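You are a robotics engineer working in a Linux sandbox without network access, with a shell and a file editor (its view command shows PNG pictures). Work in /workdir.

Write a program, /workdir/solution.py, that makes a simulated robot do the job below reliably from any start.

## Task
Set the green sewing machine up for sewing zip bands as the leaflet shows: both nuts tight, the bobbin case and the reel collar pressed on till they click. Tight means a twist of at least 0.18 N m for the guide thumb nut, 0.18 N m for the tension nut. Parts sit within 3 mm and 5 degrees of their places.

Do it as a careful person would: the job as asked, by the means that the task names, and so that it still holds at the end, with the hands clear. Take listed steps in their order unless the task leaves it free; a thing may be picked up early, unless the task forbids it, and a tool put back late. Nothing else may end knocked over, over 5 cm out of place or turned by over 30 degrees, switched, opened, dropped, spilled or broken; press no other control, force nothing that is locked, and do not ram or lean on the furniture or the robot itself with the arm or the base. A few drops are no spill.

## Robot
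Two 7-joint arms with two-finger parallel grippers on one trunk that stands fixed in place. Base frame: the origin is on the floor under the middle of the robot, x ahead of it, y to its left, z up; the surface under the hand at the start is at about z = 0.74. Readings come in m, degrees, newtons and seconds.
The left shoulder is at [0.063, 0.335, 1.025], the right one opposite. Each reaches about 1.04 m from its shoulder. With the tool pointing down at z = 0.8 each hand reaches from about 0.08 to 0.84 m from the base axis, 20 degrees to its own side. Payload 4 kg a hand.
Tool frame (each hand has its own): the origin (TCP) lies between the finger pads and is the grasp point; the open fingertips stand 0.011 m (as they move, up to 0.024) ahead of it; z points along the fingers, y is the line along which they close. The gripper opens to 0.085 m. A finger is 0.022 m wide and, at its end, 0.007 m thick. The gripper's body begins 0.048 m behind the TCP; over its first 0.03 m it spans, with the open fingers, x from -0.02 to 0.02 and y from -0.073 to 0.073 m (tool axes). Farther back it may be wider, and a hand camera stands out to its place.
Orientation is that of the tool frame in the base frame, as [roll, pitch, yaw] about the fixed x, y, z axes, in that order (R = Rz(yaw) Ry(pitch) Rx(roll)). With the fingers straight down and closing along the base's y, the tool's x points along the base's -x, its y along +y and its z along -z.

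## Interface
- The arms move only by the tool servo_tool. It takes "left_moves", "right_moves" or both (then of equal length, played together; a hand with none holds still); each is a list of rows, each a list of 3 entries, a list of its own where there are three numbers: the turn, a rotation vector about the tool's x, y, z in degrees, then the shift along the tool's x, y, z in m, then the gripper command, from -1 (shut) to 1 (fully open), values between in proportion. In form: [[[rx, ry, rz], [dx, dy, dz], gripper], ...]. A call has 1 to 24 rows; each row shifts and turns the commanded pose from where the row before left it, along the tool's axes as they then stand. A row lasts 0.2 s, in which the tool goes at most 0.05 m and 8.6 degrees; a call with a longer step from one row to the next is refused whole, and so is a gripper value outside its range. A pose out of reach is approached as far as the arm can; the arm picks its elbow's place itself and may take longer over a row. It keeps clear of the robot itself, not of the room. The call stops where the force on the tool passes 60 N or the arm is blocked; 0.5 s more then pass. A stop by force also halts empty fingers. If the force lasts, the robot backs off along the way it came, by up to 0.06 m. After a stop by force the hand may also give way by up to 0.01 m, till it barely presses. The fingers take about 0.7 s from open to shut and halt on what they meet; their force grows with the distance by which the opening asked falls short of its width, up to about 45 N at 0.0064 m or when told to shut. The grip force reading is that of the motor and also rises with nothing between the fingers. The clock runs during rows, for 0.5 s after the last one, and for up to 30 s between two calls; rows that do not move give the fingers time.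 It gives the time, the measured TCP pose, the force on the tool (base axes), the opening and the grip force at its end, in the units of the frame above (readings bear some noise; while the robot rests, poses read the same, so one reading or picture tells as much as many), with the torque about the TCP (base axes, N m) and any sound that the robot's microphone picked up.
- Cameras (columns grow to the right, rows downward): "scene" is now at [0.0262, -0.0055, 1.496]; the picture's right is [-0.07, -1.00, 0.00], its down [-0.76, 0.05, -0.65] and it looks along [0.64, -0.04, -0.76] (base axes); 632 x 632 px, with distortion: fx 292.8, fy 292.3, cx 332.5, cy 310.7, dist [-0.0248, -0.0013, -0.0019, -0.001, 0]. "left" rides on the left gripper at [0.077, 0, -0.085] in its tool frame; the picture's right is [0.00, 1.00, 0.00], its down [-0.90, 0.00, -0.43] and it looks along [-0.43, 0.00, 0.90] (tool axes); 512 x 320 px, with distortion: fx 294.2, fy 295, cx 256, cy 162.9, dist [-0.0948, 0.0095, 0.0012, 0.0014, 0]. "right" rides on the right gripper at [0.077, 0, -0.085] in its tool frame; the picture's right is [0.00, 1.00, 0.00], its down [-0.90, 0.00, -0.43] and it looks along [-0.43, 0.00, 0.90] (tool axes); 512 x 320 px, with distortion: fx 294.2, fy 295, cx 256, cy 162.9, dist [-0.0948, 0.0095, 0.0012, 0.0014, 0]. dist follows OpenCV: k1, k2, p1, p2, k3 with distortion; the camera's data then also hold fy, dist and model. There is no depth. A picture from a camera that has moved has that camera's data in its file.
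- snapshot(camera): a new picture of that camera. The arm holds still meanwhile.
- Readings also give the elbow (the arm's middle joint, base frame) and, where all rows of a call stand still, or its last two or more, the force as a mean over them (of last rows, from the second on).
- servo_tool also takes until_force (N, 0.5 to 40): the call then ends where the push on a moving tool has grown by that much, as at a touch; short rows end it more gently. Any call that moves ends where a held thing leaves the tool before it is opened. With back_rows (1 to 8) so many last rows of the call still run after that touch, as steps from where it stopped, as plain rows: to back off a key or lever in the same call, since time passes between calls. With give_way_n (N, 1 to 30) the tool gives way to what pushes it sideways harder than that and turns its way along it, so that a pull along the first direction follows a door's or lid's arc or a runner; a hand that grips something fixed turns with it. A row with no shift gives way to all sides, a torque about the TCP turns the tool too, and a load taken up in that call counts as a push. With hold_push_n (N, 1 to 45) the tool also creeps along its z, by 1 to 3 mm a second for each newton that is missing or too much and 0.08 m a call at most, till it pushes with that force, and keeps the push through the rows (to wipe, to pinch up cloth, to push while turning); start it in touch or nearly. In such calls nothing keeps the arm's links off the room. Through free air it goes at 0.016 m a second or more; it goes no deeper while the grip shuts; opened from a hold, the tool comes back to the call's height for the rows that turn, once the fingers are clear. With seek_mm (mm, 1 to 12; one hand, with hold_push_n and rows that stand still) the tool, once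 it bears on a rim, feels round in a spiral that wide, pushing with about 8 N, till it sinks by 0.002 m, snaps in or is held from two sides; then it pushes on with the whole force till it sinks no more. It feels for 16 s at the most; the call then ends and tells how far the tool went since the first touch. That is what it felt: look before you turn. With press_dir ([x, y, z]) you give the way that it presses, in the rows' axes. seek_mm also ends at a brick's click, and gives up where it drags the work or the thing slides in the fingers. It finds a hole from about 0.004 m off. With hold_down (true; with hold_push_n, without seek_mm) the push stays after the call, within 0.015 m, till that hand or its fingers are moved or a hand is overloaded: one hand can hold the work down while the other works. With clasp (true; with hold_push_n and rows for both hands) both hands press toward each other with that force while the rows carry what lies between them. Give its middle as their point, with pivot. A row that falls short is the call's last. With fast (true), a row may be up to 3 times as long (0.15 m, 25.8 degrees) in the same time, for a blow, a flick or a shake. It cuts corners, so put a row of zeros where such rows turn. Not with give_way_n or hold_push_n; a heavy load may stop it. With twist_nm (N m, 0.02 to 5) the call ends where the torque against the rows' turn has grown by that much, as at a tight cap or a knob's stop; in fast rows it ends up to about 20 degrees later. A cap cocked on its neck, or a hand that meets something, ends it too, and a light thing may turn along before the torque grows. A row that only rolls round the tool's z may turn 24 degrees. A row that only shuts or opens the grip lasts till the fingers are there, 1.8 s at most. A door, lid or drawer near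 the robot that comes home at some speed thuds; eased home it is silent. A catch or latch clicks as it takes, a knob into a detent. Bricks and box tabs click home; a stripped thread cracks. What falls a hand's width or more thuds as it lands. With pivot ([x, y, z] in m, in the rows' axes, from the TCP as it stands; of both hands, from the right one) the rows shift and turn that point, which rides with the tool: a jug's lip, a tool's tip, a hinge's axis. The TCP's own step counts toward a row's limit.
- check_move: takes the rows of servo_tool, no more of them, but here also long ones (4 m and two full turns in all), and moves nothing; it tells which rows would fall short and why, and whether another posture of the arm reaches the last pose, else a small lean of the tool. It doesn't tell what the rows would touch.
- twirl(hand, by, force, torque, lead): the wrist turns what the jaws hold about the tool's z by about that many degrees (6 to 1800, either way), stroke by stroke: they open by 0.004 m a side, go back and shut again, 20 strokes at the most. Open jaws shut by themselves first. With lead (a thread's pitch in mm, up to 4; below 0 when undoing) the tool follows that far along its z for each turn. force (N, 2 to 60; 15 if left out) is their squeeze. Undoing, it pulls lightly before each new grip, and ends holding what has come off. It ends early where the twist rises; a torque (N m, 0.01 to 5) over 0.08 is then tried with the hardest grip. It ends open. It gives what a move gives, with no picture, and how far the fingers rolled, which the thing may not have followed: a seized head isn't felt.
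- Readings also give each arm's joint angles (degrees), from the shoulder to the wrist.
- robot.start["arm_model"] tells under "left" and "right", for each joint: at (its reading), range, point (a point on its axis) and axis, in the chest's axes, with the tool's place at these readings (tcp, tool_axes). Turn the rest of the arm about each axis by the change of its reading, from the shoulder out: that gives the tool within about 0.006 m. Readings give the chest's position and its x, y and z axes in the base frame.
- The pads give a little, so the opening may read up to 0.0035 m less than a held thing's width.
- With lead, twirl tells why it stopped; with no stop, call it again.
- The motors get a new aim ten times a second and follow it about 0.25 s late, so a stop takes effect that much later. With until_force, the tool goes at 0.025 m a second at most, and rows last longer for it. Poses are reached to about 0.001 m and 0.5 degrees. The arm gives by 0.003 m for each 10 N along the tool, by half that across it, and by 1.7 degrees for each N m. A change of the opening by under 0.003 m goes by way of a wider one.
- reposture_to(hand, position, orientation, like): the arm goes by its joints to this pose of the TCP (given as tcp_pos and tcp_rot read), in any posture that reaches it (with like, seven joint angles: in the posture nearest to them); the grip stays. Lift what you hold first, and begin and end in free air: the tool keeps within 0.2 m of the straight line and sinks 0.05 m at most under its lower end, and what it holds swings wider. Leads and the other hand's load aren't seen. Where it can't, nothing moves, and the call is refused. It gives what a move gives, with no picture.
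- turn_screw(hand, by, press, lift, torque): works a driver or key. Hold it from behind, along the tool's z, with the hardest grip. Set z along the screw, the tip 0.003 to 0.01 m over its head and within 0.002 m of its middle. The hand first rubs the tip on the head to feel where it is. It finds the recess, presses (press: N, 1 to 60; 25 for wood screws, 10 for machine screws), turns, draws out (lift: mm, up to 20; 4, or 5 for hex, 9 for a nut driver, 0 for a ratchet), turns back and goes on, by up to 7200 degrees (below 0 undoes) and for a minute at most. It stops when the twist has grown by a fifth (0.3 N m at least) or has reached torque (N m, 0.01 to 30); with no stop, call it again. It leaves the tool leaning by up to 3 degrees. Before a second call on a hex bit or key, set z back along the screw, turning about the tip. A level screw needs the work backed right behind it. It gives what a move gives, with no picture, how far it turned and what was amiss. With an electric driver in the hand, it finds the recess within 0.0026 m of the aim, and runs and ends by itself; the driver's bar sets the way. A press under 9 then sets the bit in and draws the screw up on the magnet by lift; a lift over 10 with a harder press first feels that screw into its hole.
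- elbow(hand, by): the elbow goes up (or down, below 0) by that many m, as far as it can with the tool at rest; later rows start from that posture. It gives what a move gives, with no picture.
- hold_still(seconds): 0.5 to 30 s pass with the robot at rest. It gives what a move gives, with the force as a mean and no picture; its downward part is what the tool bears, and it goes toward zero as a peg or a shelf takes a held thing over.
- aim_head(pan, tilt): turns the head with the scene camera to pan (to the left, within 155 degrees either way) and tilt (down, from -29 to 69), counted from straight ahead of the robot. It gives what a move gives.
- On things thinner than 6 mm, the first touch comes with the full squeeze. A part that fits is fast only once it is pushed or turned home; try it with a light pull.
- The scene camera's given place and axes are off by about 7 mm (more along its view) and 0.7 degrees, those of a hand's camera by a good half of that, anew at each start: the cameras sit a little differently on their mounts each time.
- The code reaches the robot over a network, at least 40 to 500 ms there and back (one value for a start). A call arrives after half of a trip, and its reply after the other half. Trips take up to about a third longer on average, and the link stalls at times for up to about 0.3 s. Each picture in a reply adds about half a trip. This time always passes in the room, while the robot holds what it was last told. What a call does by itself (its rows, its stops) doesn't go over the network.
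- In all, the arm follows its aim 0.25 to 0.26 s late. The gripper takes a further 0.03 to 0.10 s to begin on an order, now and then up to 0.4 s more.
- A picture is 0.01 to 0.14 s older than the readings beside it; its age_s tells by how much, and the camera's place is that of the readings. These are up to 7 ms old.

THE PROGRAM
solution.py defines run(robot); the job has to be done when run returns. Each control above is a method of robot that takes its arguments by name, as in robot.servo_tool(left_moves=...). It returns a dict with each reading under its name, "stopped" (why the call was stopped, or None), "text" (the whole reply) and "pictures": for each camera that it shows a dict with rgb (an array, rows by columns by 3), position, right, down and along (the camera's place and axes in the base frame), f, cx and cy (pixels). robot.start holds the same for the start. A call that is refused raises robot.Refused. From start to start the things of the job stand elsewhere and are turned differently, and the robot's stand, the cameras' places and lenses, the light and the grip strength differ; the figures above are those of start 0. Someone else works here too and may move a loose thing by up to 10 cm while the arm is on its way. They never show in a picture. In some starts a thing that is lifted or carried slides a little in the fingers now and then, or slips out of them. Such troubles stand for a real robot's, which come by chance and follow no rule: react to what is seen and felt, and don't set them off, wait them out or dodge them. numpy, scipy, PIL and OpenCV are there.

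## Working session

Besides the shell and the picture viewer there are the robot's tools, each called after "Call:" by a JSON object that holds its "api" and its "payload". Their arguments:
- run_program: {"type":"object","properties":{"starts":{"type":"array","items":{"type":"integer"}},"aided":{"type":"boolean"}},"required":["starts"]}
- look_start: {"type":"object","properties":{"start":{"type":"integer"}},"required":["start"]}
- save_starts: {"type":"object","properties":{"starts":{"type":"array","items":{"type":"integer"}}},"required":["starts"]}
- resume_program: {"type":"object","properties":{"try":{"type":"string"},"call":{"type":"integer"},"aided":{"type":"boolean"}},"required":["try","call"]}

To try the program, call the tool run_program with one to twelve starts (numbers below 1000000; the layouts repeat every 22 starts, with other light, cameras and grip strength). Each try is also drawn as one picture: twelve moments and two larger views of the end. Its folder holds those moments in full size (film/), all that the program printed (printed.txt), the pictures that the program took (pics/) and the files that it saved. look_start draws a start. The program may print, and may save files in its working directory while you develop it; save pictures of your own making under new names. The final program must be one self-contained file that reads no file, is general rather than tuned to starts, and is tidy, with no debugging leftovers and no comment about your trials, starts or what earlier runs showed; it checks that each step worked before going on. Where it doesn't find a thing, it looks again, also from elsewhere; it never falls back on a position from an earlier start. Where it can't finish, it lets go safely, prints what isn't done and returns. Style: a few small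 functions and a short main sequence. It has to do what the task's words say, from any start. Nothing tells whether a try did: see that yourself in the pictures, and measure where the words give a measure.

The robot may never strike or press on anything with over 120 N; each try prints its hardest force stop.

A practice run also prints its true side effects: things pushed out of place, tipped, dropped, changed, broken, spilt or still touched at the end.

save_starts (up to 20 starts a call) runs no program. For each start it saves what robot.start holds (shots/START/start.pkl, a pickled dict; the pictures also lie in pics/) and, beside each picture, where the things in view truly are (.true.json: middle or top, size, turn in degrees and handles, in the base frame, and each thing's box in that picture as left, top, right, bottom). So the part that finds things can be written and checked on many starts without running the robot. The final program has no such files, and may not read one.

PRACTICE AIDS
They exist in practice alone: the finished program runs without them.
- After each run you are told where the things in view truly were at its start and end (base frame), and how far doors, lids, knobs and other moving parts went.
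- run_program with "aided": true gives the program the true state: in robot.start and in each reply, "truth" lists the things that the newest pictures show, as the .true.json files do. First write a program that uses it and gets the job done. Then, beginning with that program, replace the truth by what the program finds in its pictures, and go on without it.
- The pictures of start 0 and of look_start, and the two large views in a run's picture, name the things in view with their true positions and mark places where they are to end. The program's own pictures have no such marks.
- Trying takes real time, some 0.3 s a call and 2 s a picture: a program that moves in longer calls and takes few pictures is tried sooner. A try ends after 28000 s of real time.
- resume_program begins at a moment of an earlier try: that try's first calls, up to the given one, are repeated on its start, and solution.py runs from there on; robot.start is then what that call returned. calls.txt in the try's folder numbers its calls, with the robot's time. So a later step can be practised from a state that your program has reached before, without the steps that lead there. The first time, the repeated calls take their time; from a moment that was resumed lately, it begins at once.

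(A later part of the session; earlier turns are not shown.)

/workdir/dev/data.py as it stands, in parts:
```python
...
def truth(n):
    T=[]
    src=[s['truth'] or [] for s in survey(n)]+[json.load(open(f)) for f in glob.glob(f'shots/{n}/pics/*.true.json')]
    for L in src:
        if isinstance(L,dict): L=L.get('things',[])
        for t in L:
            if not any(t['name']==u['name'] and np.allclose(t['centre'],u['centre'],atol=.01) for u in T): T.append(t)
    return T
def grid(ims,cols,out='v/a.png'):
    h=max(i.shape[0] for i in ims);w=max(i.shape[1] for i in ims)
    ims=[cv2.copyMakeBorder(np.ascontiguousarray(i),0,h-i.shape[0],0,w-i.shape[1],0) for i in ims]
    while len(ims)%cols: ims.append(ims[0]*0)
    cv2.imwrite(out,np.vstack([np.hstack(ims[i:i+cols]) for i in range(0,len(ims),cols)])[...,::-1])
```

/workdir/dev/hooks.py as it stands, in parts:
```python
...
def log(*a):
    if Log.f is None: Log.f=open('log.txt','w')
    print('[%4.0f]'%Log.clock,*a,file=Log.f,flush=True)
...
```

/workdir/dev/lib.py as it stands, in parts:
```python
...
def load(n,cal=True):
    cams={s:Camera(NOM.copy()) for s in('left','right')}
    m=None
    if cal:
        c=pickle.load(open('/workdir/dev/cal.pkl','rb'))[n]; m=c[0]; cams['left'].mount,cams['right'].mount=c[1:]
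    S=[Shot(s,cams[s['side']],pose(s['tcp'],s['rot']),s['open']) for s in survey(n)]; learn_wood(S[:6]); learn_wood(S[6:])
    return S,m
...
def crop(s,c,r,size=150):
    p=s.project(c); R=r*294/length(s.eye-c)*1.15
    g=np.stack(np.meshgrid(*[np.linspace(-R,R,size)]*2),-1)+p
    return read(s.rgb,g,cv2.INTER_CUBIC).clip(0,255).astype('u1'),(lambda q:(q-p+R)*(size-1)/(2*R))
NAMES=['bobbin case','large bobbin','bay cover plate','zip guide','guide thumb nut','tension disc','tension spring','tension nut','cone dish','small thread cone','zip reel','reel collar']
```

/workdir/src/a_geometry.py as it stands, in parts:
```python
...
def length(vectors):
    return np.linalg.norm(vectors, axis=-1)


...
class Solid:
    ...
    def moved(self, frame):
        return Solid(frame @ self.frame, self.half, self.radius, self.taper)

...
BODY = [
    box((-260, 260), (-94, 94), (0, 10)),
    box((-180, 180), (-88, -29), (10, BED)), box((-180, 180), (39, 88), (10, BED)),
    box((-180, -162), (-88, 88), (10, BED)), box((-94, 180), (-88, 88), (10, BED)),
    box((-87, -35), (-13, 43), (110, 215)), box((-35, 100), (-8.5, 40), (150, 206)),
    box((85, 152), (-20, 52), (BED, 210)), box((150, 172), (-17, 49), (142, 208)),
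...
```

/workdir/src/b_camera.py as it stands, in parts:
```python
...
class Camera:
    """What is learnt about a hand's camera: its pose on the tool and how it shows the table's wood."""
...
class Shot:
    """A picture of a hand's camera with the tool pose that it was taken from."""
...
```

View /workdir/runs/028_start0/film.png

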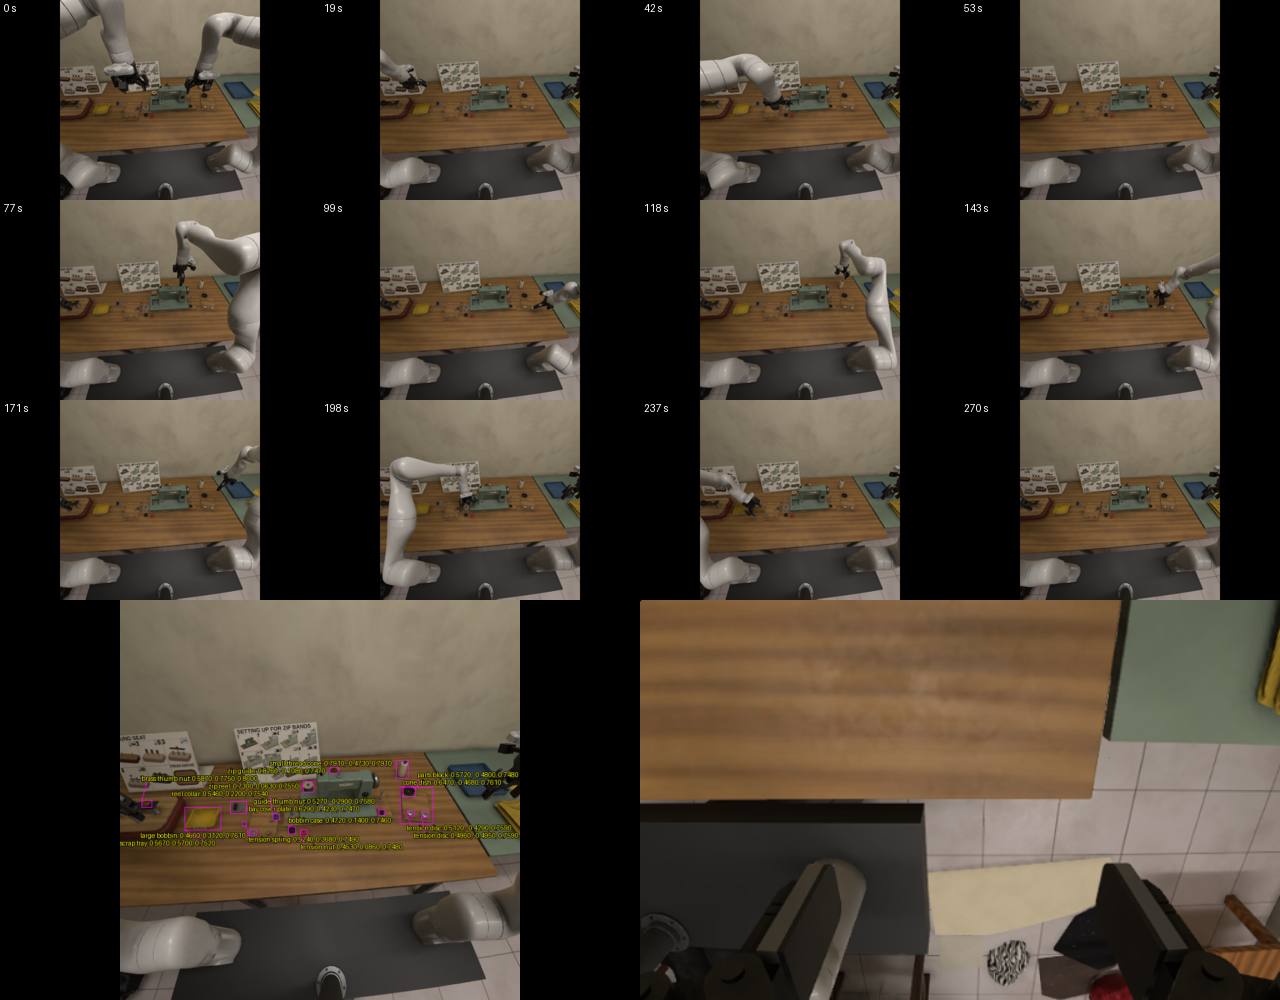

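Call:
{"api": "run_program", "payload": {"starts": [1,2,3,5,6,7,8,9,10,11], "aided": true}}

```text
start 1: the program ran to its end; ended at 251 s after 133 calls; force stops 0; side effects: none; picture: runs/029_start1/film.png
truly, at the start (base frame, m): large bobbin middle [0.577, 0.365, 0.761], turned -90.0 degrees; bay cover plate middle [0.757, 0.467, 0.747], turned -114.0 degrees; zip guide middle [0.832, -0.423, 0.747], turned -130.0 degrees; tension disc middle [0.577, -0.357, 0.759], turned -90.0 degrees; tension disc middle [0.577, -0.425, 0.759], turned -90.0 degrees; tension spring middle [0.586, 0.312, 0.757], turned -109.0 degrees; cone dish middle [0.717, -0.362, 0.761], turned -90.0 degrees; small thread cone middle [0.882, -0.198, 0.791], turned -41.0 degrees; zip reel middle [0.488, 0.067, 0.755], turned -179.0 degrees; bobbin case middle [0.587, 0.253, 0.751], turned -134.0 degrees; guide thumb nut middle [0.439, -0.405, 0.748], turned 69.0 degrees; tension nut middle [0.743, 0.202, 0.751], turned -103.0 degrees; reel collar middle [0.655, 0.189, 0.756], turned -152.0 degrees
truly, at the end (base frame, m): large bobbin middle [0.577, 0.365, 0.761], turned -90.0 degrees; bay cover plate middle [0.757, 0.467, 0.747], turned -114.0 degrees; zip guide middle [0.832, -0.423, 0.747], turned -130.0 degrees; tension disc middle [0.577, -0.357, 0.759], turned -90.0 degrees; tension disc middle [0.577, -0.425, 0.759], turned -90.0 degrees; tension spring middle [0.586, 0.312, 0.757], turned -109.0 degrees; cone dish middle [0.717, -0.362, 0.761], turned -90.0 degrees; small thread cone middle [0.882, -0.198, 0.791], turned -41.0 degrees; zip reel middle [0.488, 0.067, 0.755], turned -179.0 degrees; bobbin case middle [0.587, 0.253, 0.751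], turned -134.0 degrees; guide thumb nut middle [0.439, -0.405, 0.748], turned 69.0 degrees; tension nut middle [0.743, 0.202, 0.751], turned -103.0 degrees; reel collar middle [0.655, 0.189, 0.756], turned -152.0 degrees

start 2: the program ran to its end; ended at 274 s after 137 calls; force stops 0; side effects: none; picture: runs/029_start2/film.png
truly, at the start (base frame, m): large bobbin middle [0.577, 0.415, 0.761], turned -90.0 degrees; bay cover plate middle [0.468, 0.425, 0.747], turned 3.0 degrees; zip guide middle [0.622, -0.21, 0.757], turned -151.0 degrees; tension disc middle [0.488, -0.329, 0.759], turned -98.0 degrees; tension disc middle [0.479, -0.397, 0.759], turned -98.0 degrees; tension spring middle [0.59, 0.482, 0.749], turned 46.0 degrees; cone dish middle [0.626, -0.353, 0.761], turned -98.0 degrees; small thread cone middle [0.488, -0.177, 0.791], turned -130.0 degrees; zip reel middle [0.71, 0.524, 0.755], turned -20.0 degrees; bobbin case middle [0.516, 0.027, 0.746], turned 30.0 degrees; tension nut middle [0.498, 0.327, 0.748], turned 108.0 degrees
truly, at the end (base frame, m): large bobbin middle [0.577, 0.415, 0.761], turned -90.0 degrees; bay cover plate middle [0.468, 0.425, 0.747], turned 3.0 degrees; zip guide middle [0.622, -0.21, 0.757], turned -151.0 degrees; tension disc middle [0.488, -0.329, 0.759], turned -98.0 degrees; tension disc middle [0.479, -0.397, 0.759], turned -98.0 degrees; tension spring middle [0.59, 0.482, 0.749], turned 46.0 degrees; cone dish middle [0.626, -0.353, 0.761], turned -98.0 degrees; small thread cone middle [0.488, -0.177, 0.791], turned -130.0 degrees; zip reel middle [0.71, 0.524, 0.755], turned -20.0 degrees; bobbin case middle [0.516, 0.027, 0.746], turned 30.0 degrees; tension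 nut middle [0.498, 0.327, 0.748], turned 108.0 degrees; parts block middle [0.553, -0.373, 0.748], turned -98.0 degrees

start 3: the program ran to its end; ended at 316 s after 135 calls; force stops 0; side effects: none; picture: runs/029_start3/film.png
truly, at the start (base frame, m): large bobbin middle [0.537, 0.36, 0.761], turned -93.0 degrees; bay cover plate middle [0.699, 0.261, 0.755], turned -79.0 degrees; zip guide middle [0.711, -0.566, 0.747], turned 161.0 degrees; tension disc middle [0.522, -0.404, 0.759], turned -87.0 degrees; tension disc middle [0.526, -0.471, 0.759], turned -87.0 degrees; tension spring middle [0.512, 0.191, 0.749], turned 83.0 degrees; cone dish middle [0.662, -0.4, 0.761], turned -87.0 degrees; small thread cone middle [0.804, -0.207, 0.791], turned 36.0 degrees; zip reel middle [0.747, 0.097, 0.755], turned -16.0 degrees; bobbin case middle [0.439, 0.195, 0.746], turned 31.0 degrees; guide thumb nut middle [0.875, -0.233, 0.748], turned -59.0 degrees; tension nut middle [0.439, 0.066, 0.748], turned -73.0 degrees; reel collar middle [0.599, 0.122, 0.756], turned 143.0 degrees; parts block middle [0.605, 0.324, 0.748], turned -93.0 degrees
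truly, at the end (base frame, m): large bobbin middle [0.537, 0.36, 0.761], turned -93.0 degrees; bay cover plate middle [0.699, 0.261, 0.755], turned -79.0 degrees; zip guide middle [0.711, -0.566, 0.747], turned 161.0 degrees; tension disc middle [0.522, -0.404, 0.759], turned -87.0 degrees; tension disc middle [0.526, -0.471, 0.759], turned -87.0 degrees; tension spring middle [0.512, 0.191, 0.749], turned 83.0 degrees; cone dish middle [0.662, -0.4, 0.761], turned -87.0 degrees; small thread cone middle [0.804, -0.207, 0.791], turned 36.0 degrees; zip reel middle [0.747, 0.097, 0.755], turned -16.0 degrees; bobbin case middle [0.439, 0.195, 0.746], turned 31.0 degrees; tension nut middle [0.439, 0.066, 0.748], turned -73.0 degrees; reel collar middle [0.599, 0.122, 0.756], turned 143.0 degrees; scrap tray middle [0.567, 0.57, 0.752], turned -90.0 degrees; brass thumb nut middle [0.587, 0.775, 0.86], turned -90.0 degrees

start 5: the program ran to its end; ended at 256 s after 135 calls; force stops 0; side effects: none; picture: runs/029_start5/film.png
truly, at the start (base frame, m): large bobbin middle [0.502, 0.457, 0.761], turned -91.0 degrees; bay cover plate middle [0.653, 0.249, 0.757], turned -161.0 degrees; zip guide middle [0.699, -0.442, 0.754], turned -149.0 degrees; tension disc middle [0.528, -0.363, 0.759], turned -79.0 degrees; tension disc middle [0.541, -0.43, 0.759], turned -79.0 degrees; tension spring middle [0.459, 0.119, 0.749], turned -102.0 degrees; cone dish middle [0.667, -0.342, 0.761], turned -79.0 degrees; small thread cone middle [0.827, -0.117, 0.791], turned 23.0 degrees; zip reel middle [0.829, 0.016, 0.755], turned 50.0 degrees; bobbin case middle [0.757, 0.372, 0.746], turned 113.0 degrees; guide thumb nut middle [0.624, -0.219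, 0.758], turned -129.0 degrees; tension nut middle [0.485, 0.315, 0.748], turned 17.0 degrees; reel collar middle [0.763, 0.477, 0.746], turned -87.0 degrees
truly, at the end (base frame, m): large bobbin middle [0.502, 0.457, 0.761], turned -91.0 degrees; bay cover plate middle [0.653, 0.249, 0.757], turned -161.0 degrees; zip guide middle [0.699, -0.442, 0.754], turned -149.0 degrees; tension disc middle [0.528, -0.363, 0.759], turned -79.0 degrees; tension disc middle [0.541, -0.43, 0.759], turned -79.0 degrees; tension spring middle [0.459, 0.119, 0.749], turned -102.0 degrees; cone dish middle [0.667, -0.342, 0.761], turned -79.0 degrees; small thread cone middle [0.827, -0.117, 0.791], turned 23.0 degrees; zip reel middle [0.829, 0.016, 0.755], turned 50.0 degrees; bobbin case middle [0.757, 0.372, 0.746], turned 113.0 degrees; guide thumb nut middle [0.624, -0.219, 0.758], turned -129.0 degrees; tension nut middle [0.485, 0.315, 0.748], turned 17.0 degrees; reel collar middle [0.763, 0.477, 0.746], turned -87.0 degrees; parts block middle [0.572, 0.423, 0.748], turned -91.0 degrees

start 6: the program ran to its end; ended at 307 s after 136 calls; force stops 0; side effects: none; picture: runs/029_start6/film.png
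truly, at the start (base frame, m): large bobbin middle [0.568, 0.387, 0.761], turned -99.0 degrees; bay cover plate middle [0.7, 0.409, 0.754], turned 51.0 degrees; zip guide middle [0.464, -0.537, 0.747], turned -144.0 degrees; tension disc middle [0.526, -0.352, 0.759], turned -88.0 degrees; tension disc middle [0.528, -0.42, 0.759], turned -88.0 degrees; tension spring middle [0.702, 0.09, 0.749], turned 41.0 degrees; cone dish middle [0.666, -0.352, 0.761], turned -88.0 degrees; small thread cone middle [0.594, -0.534, 0.791], turned 77.0 degrees; bobbin case middle [0.602, 0.196, 0.756], turned 9.0 degrees; guide thumb nut middle [0.859, -0.125, 0.748], turned -144.0 degrees; tension nut middle [0.662, 0.178, 0.758], turned -28.0 degrees; reel collar middle [0.387, 0.11, 0.746], turned -14.0 degrees; parts block middle [0.597, -0.385, 0.748], turned -88.0 degrees
truly, at the end (base frame, m): large bobbin middle [0.568, 0.387, 0.761], turned -99.0 degrees; bay cover plate middle [0.7, 0.409, 0.754], turned 51.0 degrees; zip guide middle [0.464, -0.537, 0.747], turned -144.0 degrees; tension disc middle [0.526, -0.352, 0.759], turned -88.0 degrees; tension disc middle [0.528, -0.42, 0.759], turned -88.0 degrees; cone dish middle [0.666, -0.352, 0.761], turned -88.0 degrees; small thread cone middle [0.594, -0.534, 0.791], turned 77.0 degrees; bobbin case middle [0.602, 0.196, 0.756], turned 9.0 degrees; guide thumb nut middle [0.859, -0.125, 0.748], turned -144.0 degrees; tension nut middle [0.662, 0.178, 0.758], turned -28.0 degrees; reel collar middle [0.387, 0.11, 0.746], turned -14.0 degrees; scrap tray middle [0.567, 0.62, 0.752], turned -90.0 degrees

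start 7: the program ran to its end; ended at 305 s after 136 calls; force stops 0; side effects: none; picture: runs/029_start7/film.png
truly, at the start (base frame, m): large bobbin middle [0.554, 0.317, 0.761], turned -94.0 degrees; bay cover plate middle [0.73, 0.303, 0.755], turned -30.0 degrees; zip guide middle [0.512, -0.314, 0.757], turned 93.0 degrees; tension disc middle [0.501, -0.421, 0.759], turned -93.0 degrees; tension disc middle [0.497, -0.488, 0.759], turned -93.0 degrees; tension spring middle [0.485, 0.38, 0.749], turned -79.0 degrees; cone dish middle [0.64, -0.433, 0.761], turned -93.0 degrees; small thread cone middle [0.785, -0.316, 0.791], turned -132.0 degrees; zip reel middle [0.773, -0.061, 0.755], turned 144.0 degrees; bobbin case middle [0.739, 0.073, 0.746], turned -162.0 degrees; guide thumb nut middle [0.796, -0.475, 0.748], turned -170.0 degrees; tension nut middle [0.402, 0.243, 0.748], turned 133.0 degrees; reel collar middle [0.624, 0.12, 0.756], turned 87.0 degrees; parts block middle [0.622, 0.279, 0.748], turned -94.0 degrees
truly, at the end (base frame, m): large bobbin middle [0.554, 0.317, 0.761], turned -94.0 degrees; bay cover plate middle [0.73, 0.303, 0.755], turned -30.0 degrees; zip guide middle [0.512, -0.314, 0.757], turned 93.0 degrees; tension disc middle [0.501, -0.421, 0.759], turned -93.0 degrees; tension disc middle [0.497, -0.488, 0.759], turned -93.0 degrees; tension spring middle [0.485, 0.38, 0.749], turned -79.0 degrees; cone dish middle [0.64, -0.433, 0.761], turned -93.0 degrees; small thread cone middle [0.785, -0.316, 0.791], turned -132.0 degrees; bobbin case middle [0.739, 0.073, 0.746], turned -162.0 degrees; guide thumb nut middle [0.796, -0.475, 0.748], turned -170.0 degrees; tension nut middle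 [0.402, 0.243, 0.748], turned 133.0 degrees; reel collar middle [0.624, 0.12, 0.756], turned 87.0 degrees; scrap tray middle [0.567, 0.57, 0.752], turned -90.0 degrees; brass thumb nut middle [0.587, 0.775, 0.86], turned -90.0 degrees; parts block middle [0.569, -0.459, 0.748], turned -93.0 degrees

start 8: the program ran to its end; ended at 271 s after 138 calls; force stops 0; side effects: none; picture: runs/029_start8/film.png
truly, at the start (base frame, m): large bobbin middle [0.507, 0.299, 0.761], turned -90.0 degrees; bay cover plate middle [0.699, 0.32, 0.753], turned 37.0 degrees; zip guide middle [0.726, -0.325, 0.747], turned -99.0 degrees; tension disc middle [0.452, -0.407, 0.759], turned -101.0 degrees; tension disc middle [0.438, -0.474, 0.759], turned -101.0 degrees; tension spring middle [0.474, 0.378, 0.749], turned 8.0 degrees; cone dish middle [0.588, -0.44, 0.761], turned -101.0 degrees; small thread cone middle [0.771, -0.066, 0.791], turned 50.0 degrees; bobbin case middle [0.428, -0.01, 0.746], turned -124.0 degrees; guide thumb nut middle [0.547, -0.299, 0.758], turned 158.0 degrees; tension nut middle [0.643, 0.402, 0.748], turned -21.0 degrees; reel collar middle [0.427, 0.352, 0.746], turned 66.0 degrees; parts block middle [0.577, 0.266, 0.748], turned -90.0 degrees
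truly, at the end (base frame, m): large bobbin middle [0.507, 0.299, 0.761], turned -90.0 degrees; bay cover plate middle [0.699, 0.32, 0.753], turned 37.0 degrees; zip guide middle [0.726, -0.325, 0.747], turned -99.0 degrees; tension disc middle [0.452, -0.407, 0.759], turned -101.0 degrees; tension disc middle [0.438, -0.474, 0.759], turned -101.0 degrees; tension spring middle [0.474, 0.378, 0.749], turned 8.0 degrees; cone dish middle [0.588, -0.44, 0.761], turned -101.0 degrees; small thread cone middle [0.771, -0.066, 0.791], turned 50.0 degrees; bobbin case middle [0.428, -0.01, 0.746], turned -124.0 degrees; guide thumb nut middle [0.547, -0.299, 0.758], turned 158.0 degrees; tension nut middle [0.643, 0.402, 0.748], turned -21.0 degrees; reel collar middle [0.427, 0.352, 0.746], turned 66.0 degrees; parts block middle [0.513, -0.455, 0.748], turned -101.0 degrees; scrap tray middle [0.567, 0.57, 0.752], turned -90.0 degrees; brass thumb nut middle [0.587, 0.775, 0.86], turned -90.0 degrees

start 9: the program ran to its end; ended at 293 s after 139 calls; force stops 0; side effects: none; picture: runs/029_start9/film.png
truly, at the start (base frame, m): large bobbin middle [0.491, 0.424, 0.761], turned -83.0 degrees; bay cover plate middle [0.73, 0.347, 0.747], turned 92.0 degrees; tension disc middle [0.527, -0.307, 0.759], turned -90.0 degrees; tension disc middle [0.527, -0.375, 0.759], turned -90.0 degrees; tension spring middle [0.453, 0.233, 0.749], turned -108.0 degrees; cone dish middle [0.667, -0.312, 0.761], turned -90.0 degrees; small thread cone middle [0.536, -0.493, 0.791], turned 33.0 degrees; zip reel middle [0.763, 0.079, 0.755], turned -10.0 degrees; bobbin case middle [0.505, 0.305, 0.746], turned 148.0 degrees; guide thumb nut middle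 [0.405, -0.306, 0.748], turned -18.0 degrees; tension nut middle [0.729, 0.183, 0.748], turned -103.0 degrees; reel collar middle [0.593, 0.424, 0.754], turned 172.0 degrees
truly, at the end (base frame, m): large bobbin middle [0.491, 0.424, 0.761], turned -83.0 degrees; bay cover plate middle [0.73, 0.347, 0.747], turned 92.0 degrees; tension disc middle [0.527, -0.307, 0.759], turned -90.0 degrees; tension disc middle [0.527, -0.375, 0.759], turned -90.0 degrees; tension spring middle [0.453, 0.233, 0.749], turned -108.0 degrees; cone dish middle [0.667, -0.312, 0.761], turned -90.0 degrees; small thread cone middle [0.536, -0.493, 0.791], turned 33.0 degrees; bobbin case middle [0.505, 0.305, 0.746], turned 148.0 degrees; guide thumb nut middle [0.405, -0.306, 0.748], turned -18.0 degrees; tension nut middle [0.729, 0.183, 0.748], turned -103.0 degrees; reel collar middle [0.593, 0.424, 0.754], turned 172.0 degrees; parts block middle [0.564, 0.4, 0.748], turned -83.0 degrees

start 10: the program ran to its end; ended at 308 s after 142 calls; force stops 0; side effects: none; picture: runs/029_start10/film.png
truly, at the start (base frame, m): large bobbin middle [0.556, 0.308, 0.761], turned -93.0 degrees; bay cover plate middle [0.728, 0.282, 0.755], turned 4.0 degrees; tension disc middle [0.574, -0.437, 0.759], turned -100.0 degrees; tension disc middle [0.563, -0.504, 0.759], turned -100.0 degrees; tension spring middle [0.577, 0.361, 0.749], turned 89.0 degrees; cone dish middle [0.712, -0.465, 0.761], turned -100.0 degrees; small thread cone middle [0.417, -0.361, 0.791], turned 49.0 degrees; zip reel middle [0.784, -0.024, 0.755], turned 177.0 degrees; bobbin case middle [0.435, 0.182, 0.746], turned -145.0 degrees; guide thumb nut middle [0.6, -0.383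, 0.748], turned 159.0 degrees; tension nut middle [0.336, 0.26, 0.748], turned -7.0 degrees; reel collar middle [0.445, -0.077, 0.746], turned -80.0 degrees
truly, at the end (base frame, m): large bobbin middle [0.556, 0.308, 0.761], turned -93.0 degrees; bay cover plate middle [0.728, 0.282, 0.755], turned 4.0 degrees; tension disc middle [0.574, -0.437, 0.759], turned -100.0 degrees; tension disc middle [0.563, -0.504, 0.759], turned -100.0 degrees; tension spring middle [0.577, 0.361, 0.749], turned 89.0 degrees; cone dish middle [0.712, -0.465, 0.761], turned -100.0 degrees; small thread cone middle [0.417, -0.361, 0.791], turned 49.0 degrees; bobbin case middle [0.435, 0.182, 0.746], turned -145.0 degrees; guide thumb nut middle [0.6, -0.383, 0.748], turned 159.0 degrees; tension nut middle [0.336, 0.26, 0.748], turned -7.0 degrees; reel collar middle [0.445, -0.077, 0.746], turned -80.0 degrees; scrap tray middle [0.567, 0.57, 0.752], turned -90.0 degrees; brass thumb nut middle [0.587, 0.775, 0.86], turned -90.0 degrees

start 11: the program ran to its end; ended at 313 s after 138 calls; force stops 0; side effects: none; picture: runs/029_start11/film.png
truly, at the start (base frame, m): large bobbin middle [0.577, 0.415, 0.761], turned -90.0 degrees; bay cover plate middle [0.459, 0.198, 0.747], turned -22.0 degrees; zip guide middle [0.79, -0.158, 0.747], turned 89.0 degrees; tension disc middle [0.545, -0.383, 0.759], turned -70.0 degrees; tension disc middle [0.568, -0.446, 0.759], turned -70.0 degrees; tension spring middle [0.532, 0.102, 0.749], turned 27.0 degrees; cone dish middle [0.678, -0.339, 0.761], turned -70.0 degrees; small thread cone middle [0.482, -0.042, 0.791], turned -124.0 degrees; bobbin case middle [0.662, 0.47, 0.746], turned 90.0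 degrees; guide thumb nut middle [0.821, -0.249, 0.748], turned 48.0 degrees; tension nut middle [0.733, 0.292, 0.751], turned 16.0 degrees; reel collar middle [0.535, 0.223, 0.753], turned 20.0 degrees
truly, at the end (base frame, m): large bobbin middle [0.577, 0.415, 0.761], turned -90.0 degrees; bay cover plate middle [0.459, 0.198, 0.747], turned -22.0 degrees; zip guide middle [0.79, -0.158, 0.747], turned 89.0 degrees; tension disc middle [0.545, -0.383, 0.759], turned -70.0 degrees; tension disc middle [0.568, -0.446, 0.759], turned -70.0 degrees; tension spring middle [0.532, 0.102, 0.749], turned 27.0 degrees; cone dish middle [0.678, -0.339, 0.761], turned -70.0 degrees; small thread cone middle [0.482, -0.042, 0.791], turned -124.0 degrees; bobbin case middle [0.662, 0.47, 0.746], turned 90.0 degrees; guide thumb nut middle [0.821, -0.249, 0.748], turned 48.0 degrees; tension nut middle [0.733, 0.292, 0.751], turned 16.0 degrees; reel collar middle [0.535, 0.223, 0.753], turned 20.0 degrees
```

Call:
{"api": "run_program", "payload": {"starts": [12,13,14,15,16,17,18,19,20,21], "aided": true}}

```text
start 12: the program ran to its end; ended at 264 s after 138 calls; force stops 0; side effects: none; picture: runs/030_start12/film.png
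truly, at the start (base frame, m): large bobbin middle [0.527, 0.415, 0.761], turned -90.0 degrees; bay cover plate middle [0.733, 0.462, 0.752], turned 64.0 degrees; tension disc middle [0.525, -0.303, 0.759], turned -88.0 degrees; tension disc middle [0.527, -0.371, 0.759], turned -88.0 degrees; tension spring middle [0.454, 0.246, 0.749], turned 146.0 degrees; cone dish middle [0.666, -0.304, 0.761], turned -88.0 degrees; small thread cone middle [0.557, -0.486, 0.791], turned 125.0 degrees; zip reel middle [0.738, 0.269, 0.755], turned 83.0 degrees; bobbin case middle [0.602, 0.269, 0.756], turned 124.0 degrees; tension nut middle [0.353, 0.346, 0.748], turned -171.0 degrees; reel collar middle [0.543, 0.506, 0.746], turned -125.0 degrees
truly, at the end (base frame, m): large bobbin middle [0.527, 0.415, 0.761], turned -90.0 degrees; bay cover plate middle [0.733, 0.462, 0.752], turned 64.0 degrees; tension disc middle [0.525, -0.303, 0.759], turned -88.0 degrees; tension disc middle [0.527, -0.371, 0.759], turned -88.0 degrees; tension spring middle [0.454, 0.246, 0.749], turned 146.0 degrees; cone dish middle [0.666, -0.304, 0.761], turned -88.0 degrees; small thread cone middle [0.557, -0.486, 0.791], turned 125.0 degrees; zip reel middle [0.738, 0.269, 0.755], turned 83.0 degrees; bobbin case middle [0.602, 0.269, 0.756], turned 124.0 degrees; tension nut middle [0.353, 0.346, 0.748], turned -171.0 degrees; reel collar middle [0.543, 0.506, 0.746], turned -125.0 degrees

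start 13: the program ran to its end; ended at 265 s after 135 calls; force stops 0; side effects: none; picture: runs/030_start13/film.png
truly, at the start (base frame, m): large bobbin middle [0.518, 0.303, 0.761], turned -88.0 degrees; bay cover plate middle [0.675, 0.284, 0.755], turned 152.0 degrees; zip guide middle [0.888, -0.204, 0.747], turned 106.0 degrees; tension disc middle [0.552, -0.425, 0.759], turned -86.0 degrees; tension disc middle [0.557, -0.493, 0.759], turned -86.0 degrees; tension spring middle [0.524, 0.375, 0.749], turned 160.0 degrees; cone dish middle [0.692, -0.421, 0.761], turned -86.0 degrees; small thread cone middle [0.785, -0.417, 0.791], turned 174.0 degrees; zip reel middle [0.382, -0.011, 0.755], turned 169.0 degrees; bobbin case middle [0.712, 0.378, 0.746], turned 152.0 degrees; guide thumb nut middle [0.462, -0.498, 0.748], turned 64.0 degrees; tension nut middle [0.535, 0.437, 0.748], turned 37.0 degrees; reel collar middle [0.775, 0.039, 0.746], turned -51.0 degrees; parts block middle [0.589, 0.273, 0.748], turned -88.0 degrees
truly, at the end (base frame, m): large bobbin middle [0.518, 0.303, 0.761], turned -88.0 degrees; bay cover plate middle [0.675, 0.284, 0.755], turned 152.0 degrees; zip guide middle [0.888, -0.204, 0.747], turned 106.0 degrees; tension disc middle [0.552, -0.425, 0.759], turned -86.0 degrees; tension disc middle [0.557, -0.493, 0.759], turned -86.0 degrees; tension spring middle [0.524, 0.375, 0.749], turned 160.0 degrees; cone dish middle [0.692, -0.421, 0.761], turned -86.0 degrees; small thread cone middle [0.785, -0.417, 0.791], turned 174.0 degrees; zip reel middle [0.382, -0.011, 0.755], turned 169.0 degrees; bobbin case middle [0.712, 0.378, 0.746], turned 152.0 degrees; guide thumb nut middle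 [0.462, -0.498, 0.748], turned 64.0 degrees; tension nut middle [0.535, 0.437, 0.748], turned 37.0 degrees; reel collar middle [0.775, 0.039, 0.746], turned -51.0 degrees; scrap tray middle [0.567, 0.57, 0.752], turned -90.0 degrees; brass thumb nut middle [0.587, 0.775, 0.86], turned -90.0 degrees

start 14: the program ran to its end; ended at 268 s after 138 calls; force stops 0; side effects: none; picture: runs/030_start14/film.png
truly, at the start (base frame, m): large bobbin middle [0.537, 0.463, 0.761], turned -94.0 degrees; bay cover plate middle [0.718, 0.411, 0.754], turned -83.0 degrees; tension disc middle [0.595, -0.264, 0.759], turned -107.0 degrees; tension disc middle [0.574, -0.329, 0.759], turned -107.0 degrees; tension spring middle [0.756, 0.312, 0.749], turned -112.0 degrees; cone dish middle [0.727, -0.311, 0.761], turned -107.0 degrees; small thread cone middle [0.805, 0.056, 0.791], turned 99.0 degrees; zip reel middle [0.605, 0.548, 0.755], turned -91.0 degrees; bobbin case middle [0.632, 0.444, 0.754], turned -82.0 degrees; guide thumb nut middle [0.376, -0.253, 0.748], turned 104.0 degrees; tension nut middle [0.625, 0.273, 0.758], turned 171.0 degrees; reel collar middle [0.413, 0.431, 0.746], turned 169.0 degrees
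truly, at the end (base frame, m): large bobbin middle [0.537, 0.463, 0.761], turned -94.0 degrees; bay cover plate middle [0.718, 0.411, 0.754], turned -83.0 degrees; zip guide middle [0.808, -0.077, 0.747], turned -55.0 degrees; tension disc middle [0.595, -0.264, 0.759], turned -107.0 degrees; tension disc middle [0.574, -0.329, 0.759], turned -107.0 degrees; tension spring middle [0.756, 0.312, 0.749], turned -112.0 degrees; cone dish middle [0.727, -0.311, 0.761], turned -107.0 degrees; small thread cone middle [0.805, 0.056, 0.791], turned 99.0 degrees; zip reel middle [0.605, 0.548, 0.755], turned -91.0 degrees; bobbin case middle [0.632, 0.444, 0.754], turned -82.0 degrees; guide thumb nut middle [0.376, -0.253, 0.748], turned 104.0 degrees; tension nut middle [0.625, 0.273, 0.758], turned 171.0 degrees; reel collar middle [0.413, 0.431, 0.746], turned 169.0 degrees

start 15: the program ran to its end; ended at 266 s after 136 calls; force stops 0; side effects: none; picture: runs/030_start15/film.png
truly, at the start (base frame, m): large bobbin middle [0.536, 0.431, 0.761], turned -90.0 degrees; bay cover plate middle [0.387, 0.377, 0.747], turned 137.0 degrees; zip guide middle [0.357, -0.148, 0.747], turned -141.0 degrees; tension disc middle [0.554, -0.352, 0.759], turned -62.0 degrees; tension disc middle [0.586, -0.412, 0.759], turned -62.0 degrees; tension spring middle [0.466, 0.325, 0.749], turned -95.0 degrees; cone dish middle [0.68, -0.29, 0.761], turned -62.0 degrees; small thread cone middle [0.804, -0.08, 0.791], turned 77.0 degrees; zip reel middle [0.329, 0.118, 0.755], turned -171.0 degrees; bobbin case middle [0.528, 0.513, 0.746], turned 178.0 degrees; guide thumb nut middle [0.388, -0.231, 0.748], turned 54.0 degrees; tension nut middle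 [0.447, 0.052, 0.748], turned 134.0 degrees; reel collar middle [0.718, 0.276, 0.746], turned 152.0 degrees
truly, at the end (base frame, m): large bobbin middle [0.536, 0.431, 0.761], turned -90.0 degrees; bay cover plate middle [0.387, 0.377, 0.747], turned 137.0 degrees; zip guide middle [0.357, -0.148, 0.747], turned -141.0 degrees; tension disc middle [0.554, -0.352, 0.759], turned -62.0 degrees; tension disc middle [0.586, -0.412, 0.759], turned -62.0 degrees; tension spring middle [0.466, 0.325, 0.749], turned -95.0 degrees; cone dish middle [0.68, -0.29, 0.761], turned -62.0 degrees; small thread cone middle [0.804, -0.08, 0.791], turned 77.0 degrees; zip reel middle [0.329, 0.118, 0.755], turned -171.0 degrees; bobbin case middle [0.528, 0.513, 0.746], turned 178.0 degrees; guide thumb nut middle [0.388, -0.231, 0.748], turned 54.0 degrees; tension nut middle [0.447, 0.052, 0.748], turned 134.0 degrees; reel collar middle [0.718, 0.276, 0.746], turned 152.0 degrees

start 16: the program ran to its end; ended at 252 s after 133 calls; force stops 0; side effects: none; picture: runs/030_start16/film.png
truly, at the start (base frame, m): large bobbin middle [0.54, 0.349, 0.761], turned -104.0 degrees; bay cover plate middle [0.677, 0.385, 0.752], turned -179.0 degrees; zip guide middle [0.827, -0.457, 0.747], turned -172.0 degrees; tension disc middle [0.51, -0.443, 0.759], turned -99.0 degrees; tension disc middle [0.499, -0.51, 0.759], turned -99.0 degrees; tension spring middle [0.485, 0.271, 0.757], turned -54.0 degrees; cone dish middle [0.647, -0.47, 0.761], turned -99.0 degrees; small thread cone middle [0.745, -0.207, 0.791], turned 35.0 degrees; zip reel middle [0.828, -0.085, 0.755], turned -58.0 degrees; bobbin case middle [0.534, 0.231, 0.75], turned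 -162.0 degrees; guide thumb nut middle [0.754, -0.303, 0.748], turned 58.0 degrees; tension nut middle [0.426, 0.054, 0.748], turned 42.0 degrees; reel collar middle [0.654, 0.123, 0.756], turned 61.0 degrees
truly, at the end (base frame, m): large bobbin middle [0.54, 0.349, 0.761], turned -104.0 degrees; bay cover plate middle [0.677, 0.385, 0.752], turned -179.0 degrees; zip guide middle [0.827, -0.457, 0.747], turned -172.0 degrees; tension disc middle [0.51, -0.443, 0.759], turned -99.0 degrees; tension disc middle [0.499, -0.51, 0.759], turned -99.0 degrees; tension spring middle [0.485, 0.271, 0.757], turned -54.0 degrees; cone dish middle [0.647, -0.47, 0.761], turned -99.0 degrees; small thread cone middle [0.745, -0.207, 0.791], turned 35.0 degrees; zip reel middle [0.828, -0.085, 0.755], turned -58.0 degrees; bobbin case middle [0.534, 0.231, 0.75], turned -162.0 degrees; tension nut middle [0.426, 0.054, 0.748], turned 42.0 degrees; reel collar middle [0.654, 0.123, 0.756], turned 61.0 degrees; scrap tray middle [0.567, 0.57, 0.752], turned -90.0 degrees; parts block middle [0.573, -0.488, 0.748], turned -99.0 degrees; brass thumb nut middle [0.587, 0.775, 0.86], turned -90.0 degrees

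start 17: the program ran to its end; ended at 289 s after 135 calls; force stops 0; side effects: none; picture: runs/030_start17/film.png
truly, at the start (base frame, m): large bobbin middle [0.532, 0.369, 0.761], turned -88.0 degrees; bay cover plate middle [0.717, 0.405, 0.754], turned -132.0 degrees; zip guide middle [0.572, -0.467, 0.753], turned -171.0 degrees; tension disc middle [0.405, -0.436, 0.759], turned -57.0 degrees; tension disc middle [0.442, -0.493, 0.759], turned -57.0 degrees; tension spring middle [0.674, 0.262, 0.749], turned -111.0 degrees; cone dish middle [0.526, -0.365, 0.761], turned -57.0 degrees; small thread cone middle [0.793, -0.241, 0.791], turned 62.0 degrees; zip reel middle [0.753, 0.046, 0.755], turned 38.0 degrees; bobbin case middle [0.573, 0.462, 0.746], turned -175.0 degrees; guide thumb nut middle [0.522, -0.245, 0.758], turned -124.0 degrees; tension nut middle [0.631, 0.184, 0.758], turned -179.0 degrees; reel collar middle [0.624, 0.363, 0.754], turned -68.0 degrees
truly, at the end (base frame, m): large bobbin middle [0.532, 0.369, 0.761], turned -88.0 degrees; bay cover plate middle [0.717, 0.405, 0.754], turned -132.0 degrees; zip guide middle [0.572, -0.467, 0.753], turned -171.0 degrees; tension disc middle [0.405, -0.436, 0.759], turned -57.0 degrees; tension disc middle [0.442, -0.493, 0.759], turned -57.0 degrees; tension spring middle [0.674, 0.262, 0.749], turned -111.0 degrees; cone dish middle [0.526, -0.365, 0.761], turned -57.0 degrees; small thread cone middle [0.793, -0.241, 0.791], turned 62.0 degrees; bobbin case middle [0.573, 0.462, 0.746], turned -175.0 degrees; guide thumb nut middle [0.522, -0.245, 0.758], turned -124.0 degrees; tension nut middle [0.631, 0.184, 0.758], turned -179.0 degrees; reel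 collar middle [0.624, 0.363, 0.754], turned -68.0 degrees; parts block middle [0.483, -0.428, 0.748], turned -57.0 degrees; scrap tray middle [0.567, 0.62, 0.752], turned -90.0 degrees

start 18: the program ran to its end; ended at 327 s after 136 calls; force stops 0; side effects: none; picture: runs/030_start18/film.png
truly, at the start (base frame, m): large bobbin middle [0.515, 0.248, 0.761], turned -87.0 degrees; bay cover plate middle [0.381, 0.277, 0.747], turned -88.0 degrees; zip guide middle [0.577, -0.579, 0.755], turned -33.0 degrees; tension disc middle [0.493, -0.441, 0.759], turned -123.0 degrees; tension disc middle [0.456, -0.499, 0.759], turned -123.0 degrees; tension spring middle [0.546, 0.11, 0.763], turned 150.0 degrees; cone dish middle [0.608, -0.521, 0.761], turned -123.0 degrees; small thread cone middle [0.858, -0.236, 0.791], turned 32.0 degrees; zip reel middle [0.452, -0.134, 0.755], turned 91.0 degrees; bobbin case middle [0.442, 0.085, 0.746], turned 52.0 degrees; guide thumb nut middle [0.824, -0.438, 0.748], turned -14.0 degrees; tension nut middle [0.725, 0.335, 0.748], turned 45.0 degrees; reel collar middle [0.565, 0.393, 0.746], turned 104.0 degrees
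truly, at the end (base frame, m): large bobbin middle [0.515, 0.248, 0.761], turned -87.0 degrees; bay cover plate middle [0.381, 0.277, 0.747], turned -88.0 degrees; zip guide middle [0.577, -0.579, 0.755], turned -33.0 degrees; tension disc middle [0.493, -0.441, 0.759], turned -123.0 degrees; tension disc middle [0.456, -0.499, 0.759], turned -123.0 degrees; tension spring middle [0.608, 0.112, 0.757], turned 92.0 degrees; cone dish middle [0.608, -0.521, 0.761], turned -123.0 degrees; small thread cone middle [0.858, -0.236, 0.791], turned 32.0 degrees; zip reel middle [0.452, -0.134, 0.755], turned 91.0 degrees; bobbin case middle [0.442, 0.085, 0.746], turned 52.0 degrees; guide thumb nut middle [0.824, -0.438, 0.748], turned -14.0 degrees; tension nut middle [0.725, 0.335, 0.748], turned 45.0 degrees; reel collar middle [0.565, 0.393, 0.746], turned 104.0 degrees; brass thumb nut middle [0.587, 0.725, 0.86], turned -90.0 degrees; parts block middle [0.533, -0.509, 0.748], turned -123.0 degrees; scrap tray middle [0.567, 0.52, 0.752], turned -90.0 degrees

start 19: the program ran to its end; ended at 292 s after 141 calls; force stops 0; side effects: none; picture: runs/030_start19/film.png
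truly, at the start (base frame, m): large bobbin middle [0.472, 0.459, 0.761], turned -99.0 degrees; bay cover plate middle [0.664, 0.272, 0.757], turned 104.0 degrees; zip guide middle [0.824, -0.306, 0.747], turned 95.0 degrees; tension disc middle [0.484, -0.292, 0.759], turned -115.0 degrees; tension disc middle [0.455, -0.353, 0.759], turned -115.0 degrees; tension spring middle [0.476, 0.122, 0.749], turned -2.0 degrees; cone dish middle [0.608, -0.356, 0.761], turned -115.0 degrees; small thread cone middle [0.803, 0.001, 0.791], turned -132.0 degrees; zip reel middle [0.714, 0.424, 0.755], turned 2.0 degrees; bobbin case middle [0.442, 0.067, 0.746], turned 27.0 degrees; guide thumb nut middle [0.645, -0.208, 0.758], turned 40.0 degrees; tension nut middle [0.473, 0.225, 0.754], turned 89.0 degrees; reel collar middle [0.356, 0.19, 0.746], turned -148.0 degrees; parts block middle [0.532, -0.353, 0.748], turned -115.0 degrees
truly, at the end (base frame, m): large bobbin middle [0.472, 0.459, 0.761], turned -99.0 degrees; bay cover plate middle [0.664, 0.272, 0.757], turned 104.0 degrees; zip guide middle [0.824, -0.306, 0.747], turned 95.0 degrees; tension disc middle [0.484, -0.292, 0.759], turned -115.0 degrees; tension disc middle [0.455, -0.353, 0.759], turned -115.0 degrees; tension spring middle [0.476, 0.122, 0.749], turned -2.0 degrees; cone dish middle [0.608, -0.356, 0.761], turned -115.0 degrees; small thread cone middle [0.803, 0.001, 0.791], turned -132.0 degrees; zip reel middle [0.714, 0.424, 0.755], turned 2.0 degrees; bobbin case middle [0.442, 0.067, 0.746], turned 27.0 degrees; guide thumb nut middle [0.645, -0.208, 0.758], turned 40.0 degrees; tension nut middle [0.473, 0.225, 0.754], turned 89.0 degrees; reel collar middle [0.393, 0.104,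 0.746], turned -153.0 degrees; parts block middle [0.536, 0.415, 0.748], turned -99.0 degrees; parts block middle [0.532, -0.353, 0.748], turned -115.0 degrees

start 20: the program ran to its end; ended at 274 s after 140 calls; force stops 0; side effects: none; picture: runs/030_start20/film.png
truly, at the start (base frame, m): large bobbin middle [0.523, 0.407, 0.761], turned -91.0 degrees; bay cover plate middle [0.679, 0.351, 0.755], turned 92.0 degrees; zip guide middle [0.535, -0.214, 0.757], turned 113.0 degrees; tension disc middle [0.48, -0.308, 0.759], turned -91.0 degrees; tension disc middle [0.479, -0.376, 0.759], turned -91.0 degrees; cone dish middle [0.62, -0.314, 0.761], turned -91.0 degrees; small thread cone middle [0.721, -0.479, 0.791], turned -30.0 degrees; zip reel middle [0.425, 0.032, 0.755], turned -142.0 degrees; bobbin case middle [0.458, 0.485, 0.746], turned -179.0 degrees; guide thumb nut middle [0.765, -0.188, 0.748], turned -20.0 degrees; tension nut middle [0.633, 0.521, 0.748], turned 13.0 degrees; parts block middle [0.549, -0.343, 0.748], turned -91.0 degrees
truly, at the end (base frame, m): large bobbin middle [0.523, 0.407, 0.761], turned -91.0 degrees; bay cover plate middle [0.679, 0.351, 0.755], turned 92.0 degrees; zip guide middle [0.535, -0.214, 0.757], turned 113.0 degrees; tension disc middle [0.48, -0.308, 0.759], turned -91.0 degrees; tension disc middle [0.479, -0.376, 0.759], turned -91.0 degrees; tension spring middle [0.697, 0.465, 0.749], turned -14.0 degrees; cone dish middle [0.62, -0.314, 0.761], turned -91.0 degrees; small thread cone middle [0.721, -0.479, 0.791], turned -30.0 degrees; zip reel middle [0.425, 0.032, 0.755], turned -142.0 degrees; bobbin case middle [0.458, 0.485, 0.746], turned -179.0 degrees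; tension nut middle [0.633, 0.521, 0.748], turned 13.0 degrees

start 21: the program ran to its end; ended at 267 s after 134 calls; force stops 0; side effects: none; picture: runs/030_start21/film.png
truly, at the start (base frame, m): large bobbin middle [0.532, 0.407, 0.761], turned -88.0 degrees; bay cover plate middle [0.474, 0.323, 0.753], turned 116.0 degrees; zip guide middle [0.433, -0.365, 0.747], turned -9.0 degrees; tension disc middle [0.551, -0.306, 0.759], turned -85.0 degrees; tension disc middle [0.558, -0.374, 0.759], turned -85.0 degrees; tension spring middle [0.596, 0.145, 0.767], turned 40.0 degrees; cone dish middle [0.691, -0.298, 0.761], turned -85.0 degrees; bobbin case middle [0.483, 0.222, 0.753], turned -36.0 degrees; guide thumb nut middle [0.698, -0.467, 0.748], turned 137.0 degrees; tension nut middle [0.509, 0.468, 0.748], turned 68.0 degrees; reel collar middle [0.705, 0.233, 0.746], turned -49.0 degrees
truly, at the end (base frame, m): large bobbin middle [0.532, 0.407, 0.761], turned -88.0 degrees; bay cover plate middle [0.474, 0.323, 0.753], turned 116.0 degrees; zip guide middle [0.433, -0.365, 0.747], turned -9.0 degrees; tension disc middle [0.551, -0.306, 0.759], turned -85.0 degrees; tension disc middle [0.558, -0.374, 0.759], turned -85.0 degrees; tension spring middle [0.596, 0.145, 0.767], turned 40.0 degrees; cone dish middle [0.691, -0.298, 0.761], turned -85.0 degrees; bobbin case middle [0.483, 0.222, 0.753], turned -36.0 degrees; guide thumb nut middle [0.698, -0.467, 0.748], turned 137.0 degrees; tension nut middle [0.509, 0.468, 0.748], turned 68.0 degrees; reel collar middle [0.705, 0.233, 0.746], turned -49.0 degrees
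```

```bash
cd /workdir
grep -h -i "trouble\|no truth" runs/0{28,29,30}_start*/log.txt; cat runs/0{29,30}_start*/printed.txt | head
cat > dev/lib2.py <<'E'
from lib import *
def rdir(n): return glob.glob(f'/workdir/runs/0[23][890]_start{n}')[-1] if n in(0,4) else (glob.glob(f'/workdir/runs/029_start{n}')+glob.glob(f'/workdir/runs/030_start{n}'))[0]
def shot_of(f,cams=None):
    d=pickle.load(open(f,'rb')); d['rgb']=cv2.imdecode(d['png'],1)
    s=Shot(d,cams[d['side']] if cams else Camera(d['mount'],d['wood']),d['tool'],d['open']); s.truth=d['truth']; s.side=d['side']; s.open=d['open']; s.file=f; return s
class Data:
    def __init__(s,n):
        s.n=n; s.d=f'/workdir/runs/028_start{n}' if n in(0,4) else rdir(n); I=pickle.load(open(s.d+'/index.pkl','rb')); s.m=I['machine']; s.idx=I['idx']
        s.cams={k:Camera(*v) for k,v in I['cams'].items()}; s.body=[b.moved(s.m) for b in BODY]; s.c={}
    def __getitem__(s,i):
        if i not in s.c: s.c[i]=shot_of(s.d+'/s%03d.pkl'%i,s.cams)
        return s.c[i]
    @property
    def survey(s): return [s[i] for i in range(16)]
    def close(s,name):
        for k,c,a,b in s.idx:
            if k==name:
                T=[t for t in s[a].truth+s[b].truth if t['name']==k]
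                if T:
                    t=min(T,key=lambda t:length(np.array(t['centre'])*1e3-c))
                    if length(np.array(t['centre'])*1e3-c)<1: yield t,[s[a],s[b]]
E
cat > dev/t_gal.py <<'E'
from lib2 import *
k=NAMES[int(sys.argv[1])]; ims=[]; size=int(sys.argv[2]) if len(sys.argv)>2 else 130
for n in range(22):
    D=Data(n)
    for t,V in list(D.close(k))[:1]:
        for s in V:
            im,_=crop(s,np.array(t['centre'])*1e3,max(t['size'])*500+5,size); im=(255*(im/255)**.7).astype('u1'); cv2.putText(im,'%d %d'%(n,t['tilt']),(2,12),0,.4,(255,255,0)); ims.append(im)
grid(ims,1320//size//2*2)
E
cd dev; export PYTHONPATH=/workdir; python -c "
from lib2 import *
D=Data(0); print(D[20].truth[0])
for n in range(22):
    for l in open(Data(n).d+'/log.txt'):
        if 'moved' in l: print(n,l[7:28],l[l.index('misfit'):][19:25],end=' | ')
"; cd ..; python dev/t_gal.py 0
```

```text
Traceback (most recent call last):
  File "<string>", line 2, in <module>
    from lib2 import *
  File "/workdir/dev/lib2.py", line 1, in <module>
    from lib import *
  File "/workdir/dev/lib.py", line 3, in <module>
    from dev.data import *
  File "/workdir/dev/data.py", line 1, in <module>
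    import pickle,glob,json,numpy as np,cv2
ModuleNotFoundError: No module named 'cv2'
Traceback (most recent call last):
  File "/workdir/dev/t_gal.py", line 1, in <module>
    from lib2 import *
  File "/workdir/dev/lib2.py", line 1, in <module>
    from lib import *
  File "/workdir/dev/lib.py", line 3, in <module>
    from dev.data import *
  File "/workdir/dev/data.py", line 1, in <module>
    import pickle,glob,json,numpy as np,cv2
ModuleNotFoundError: No module named 'cv2'
```

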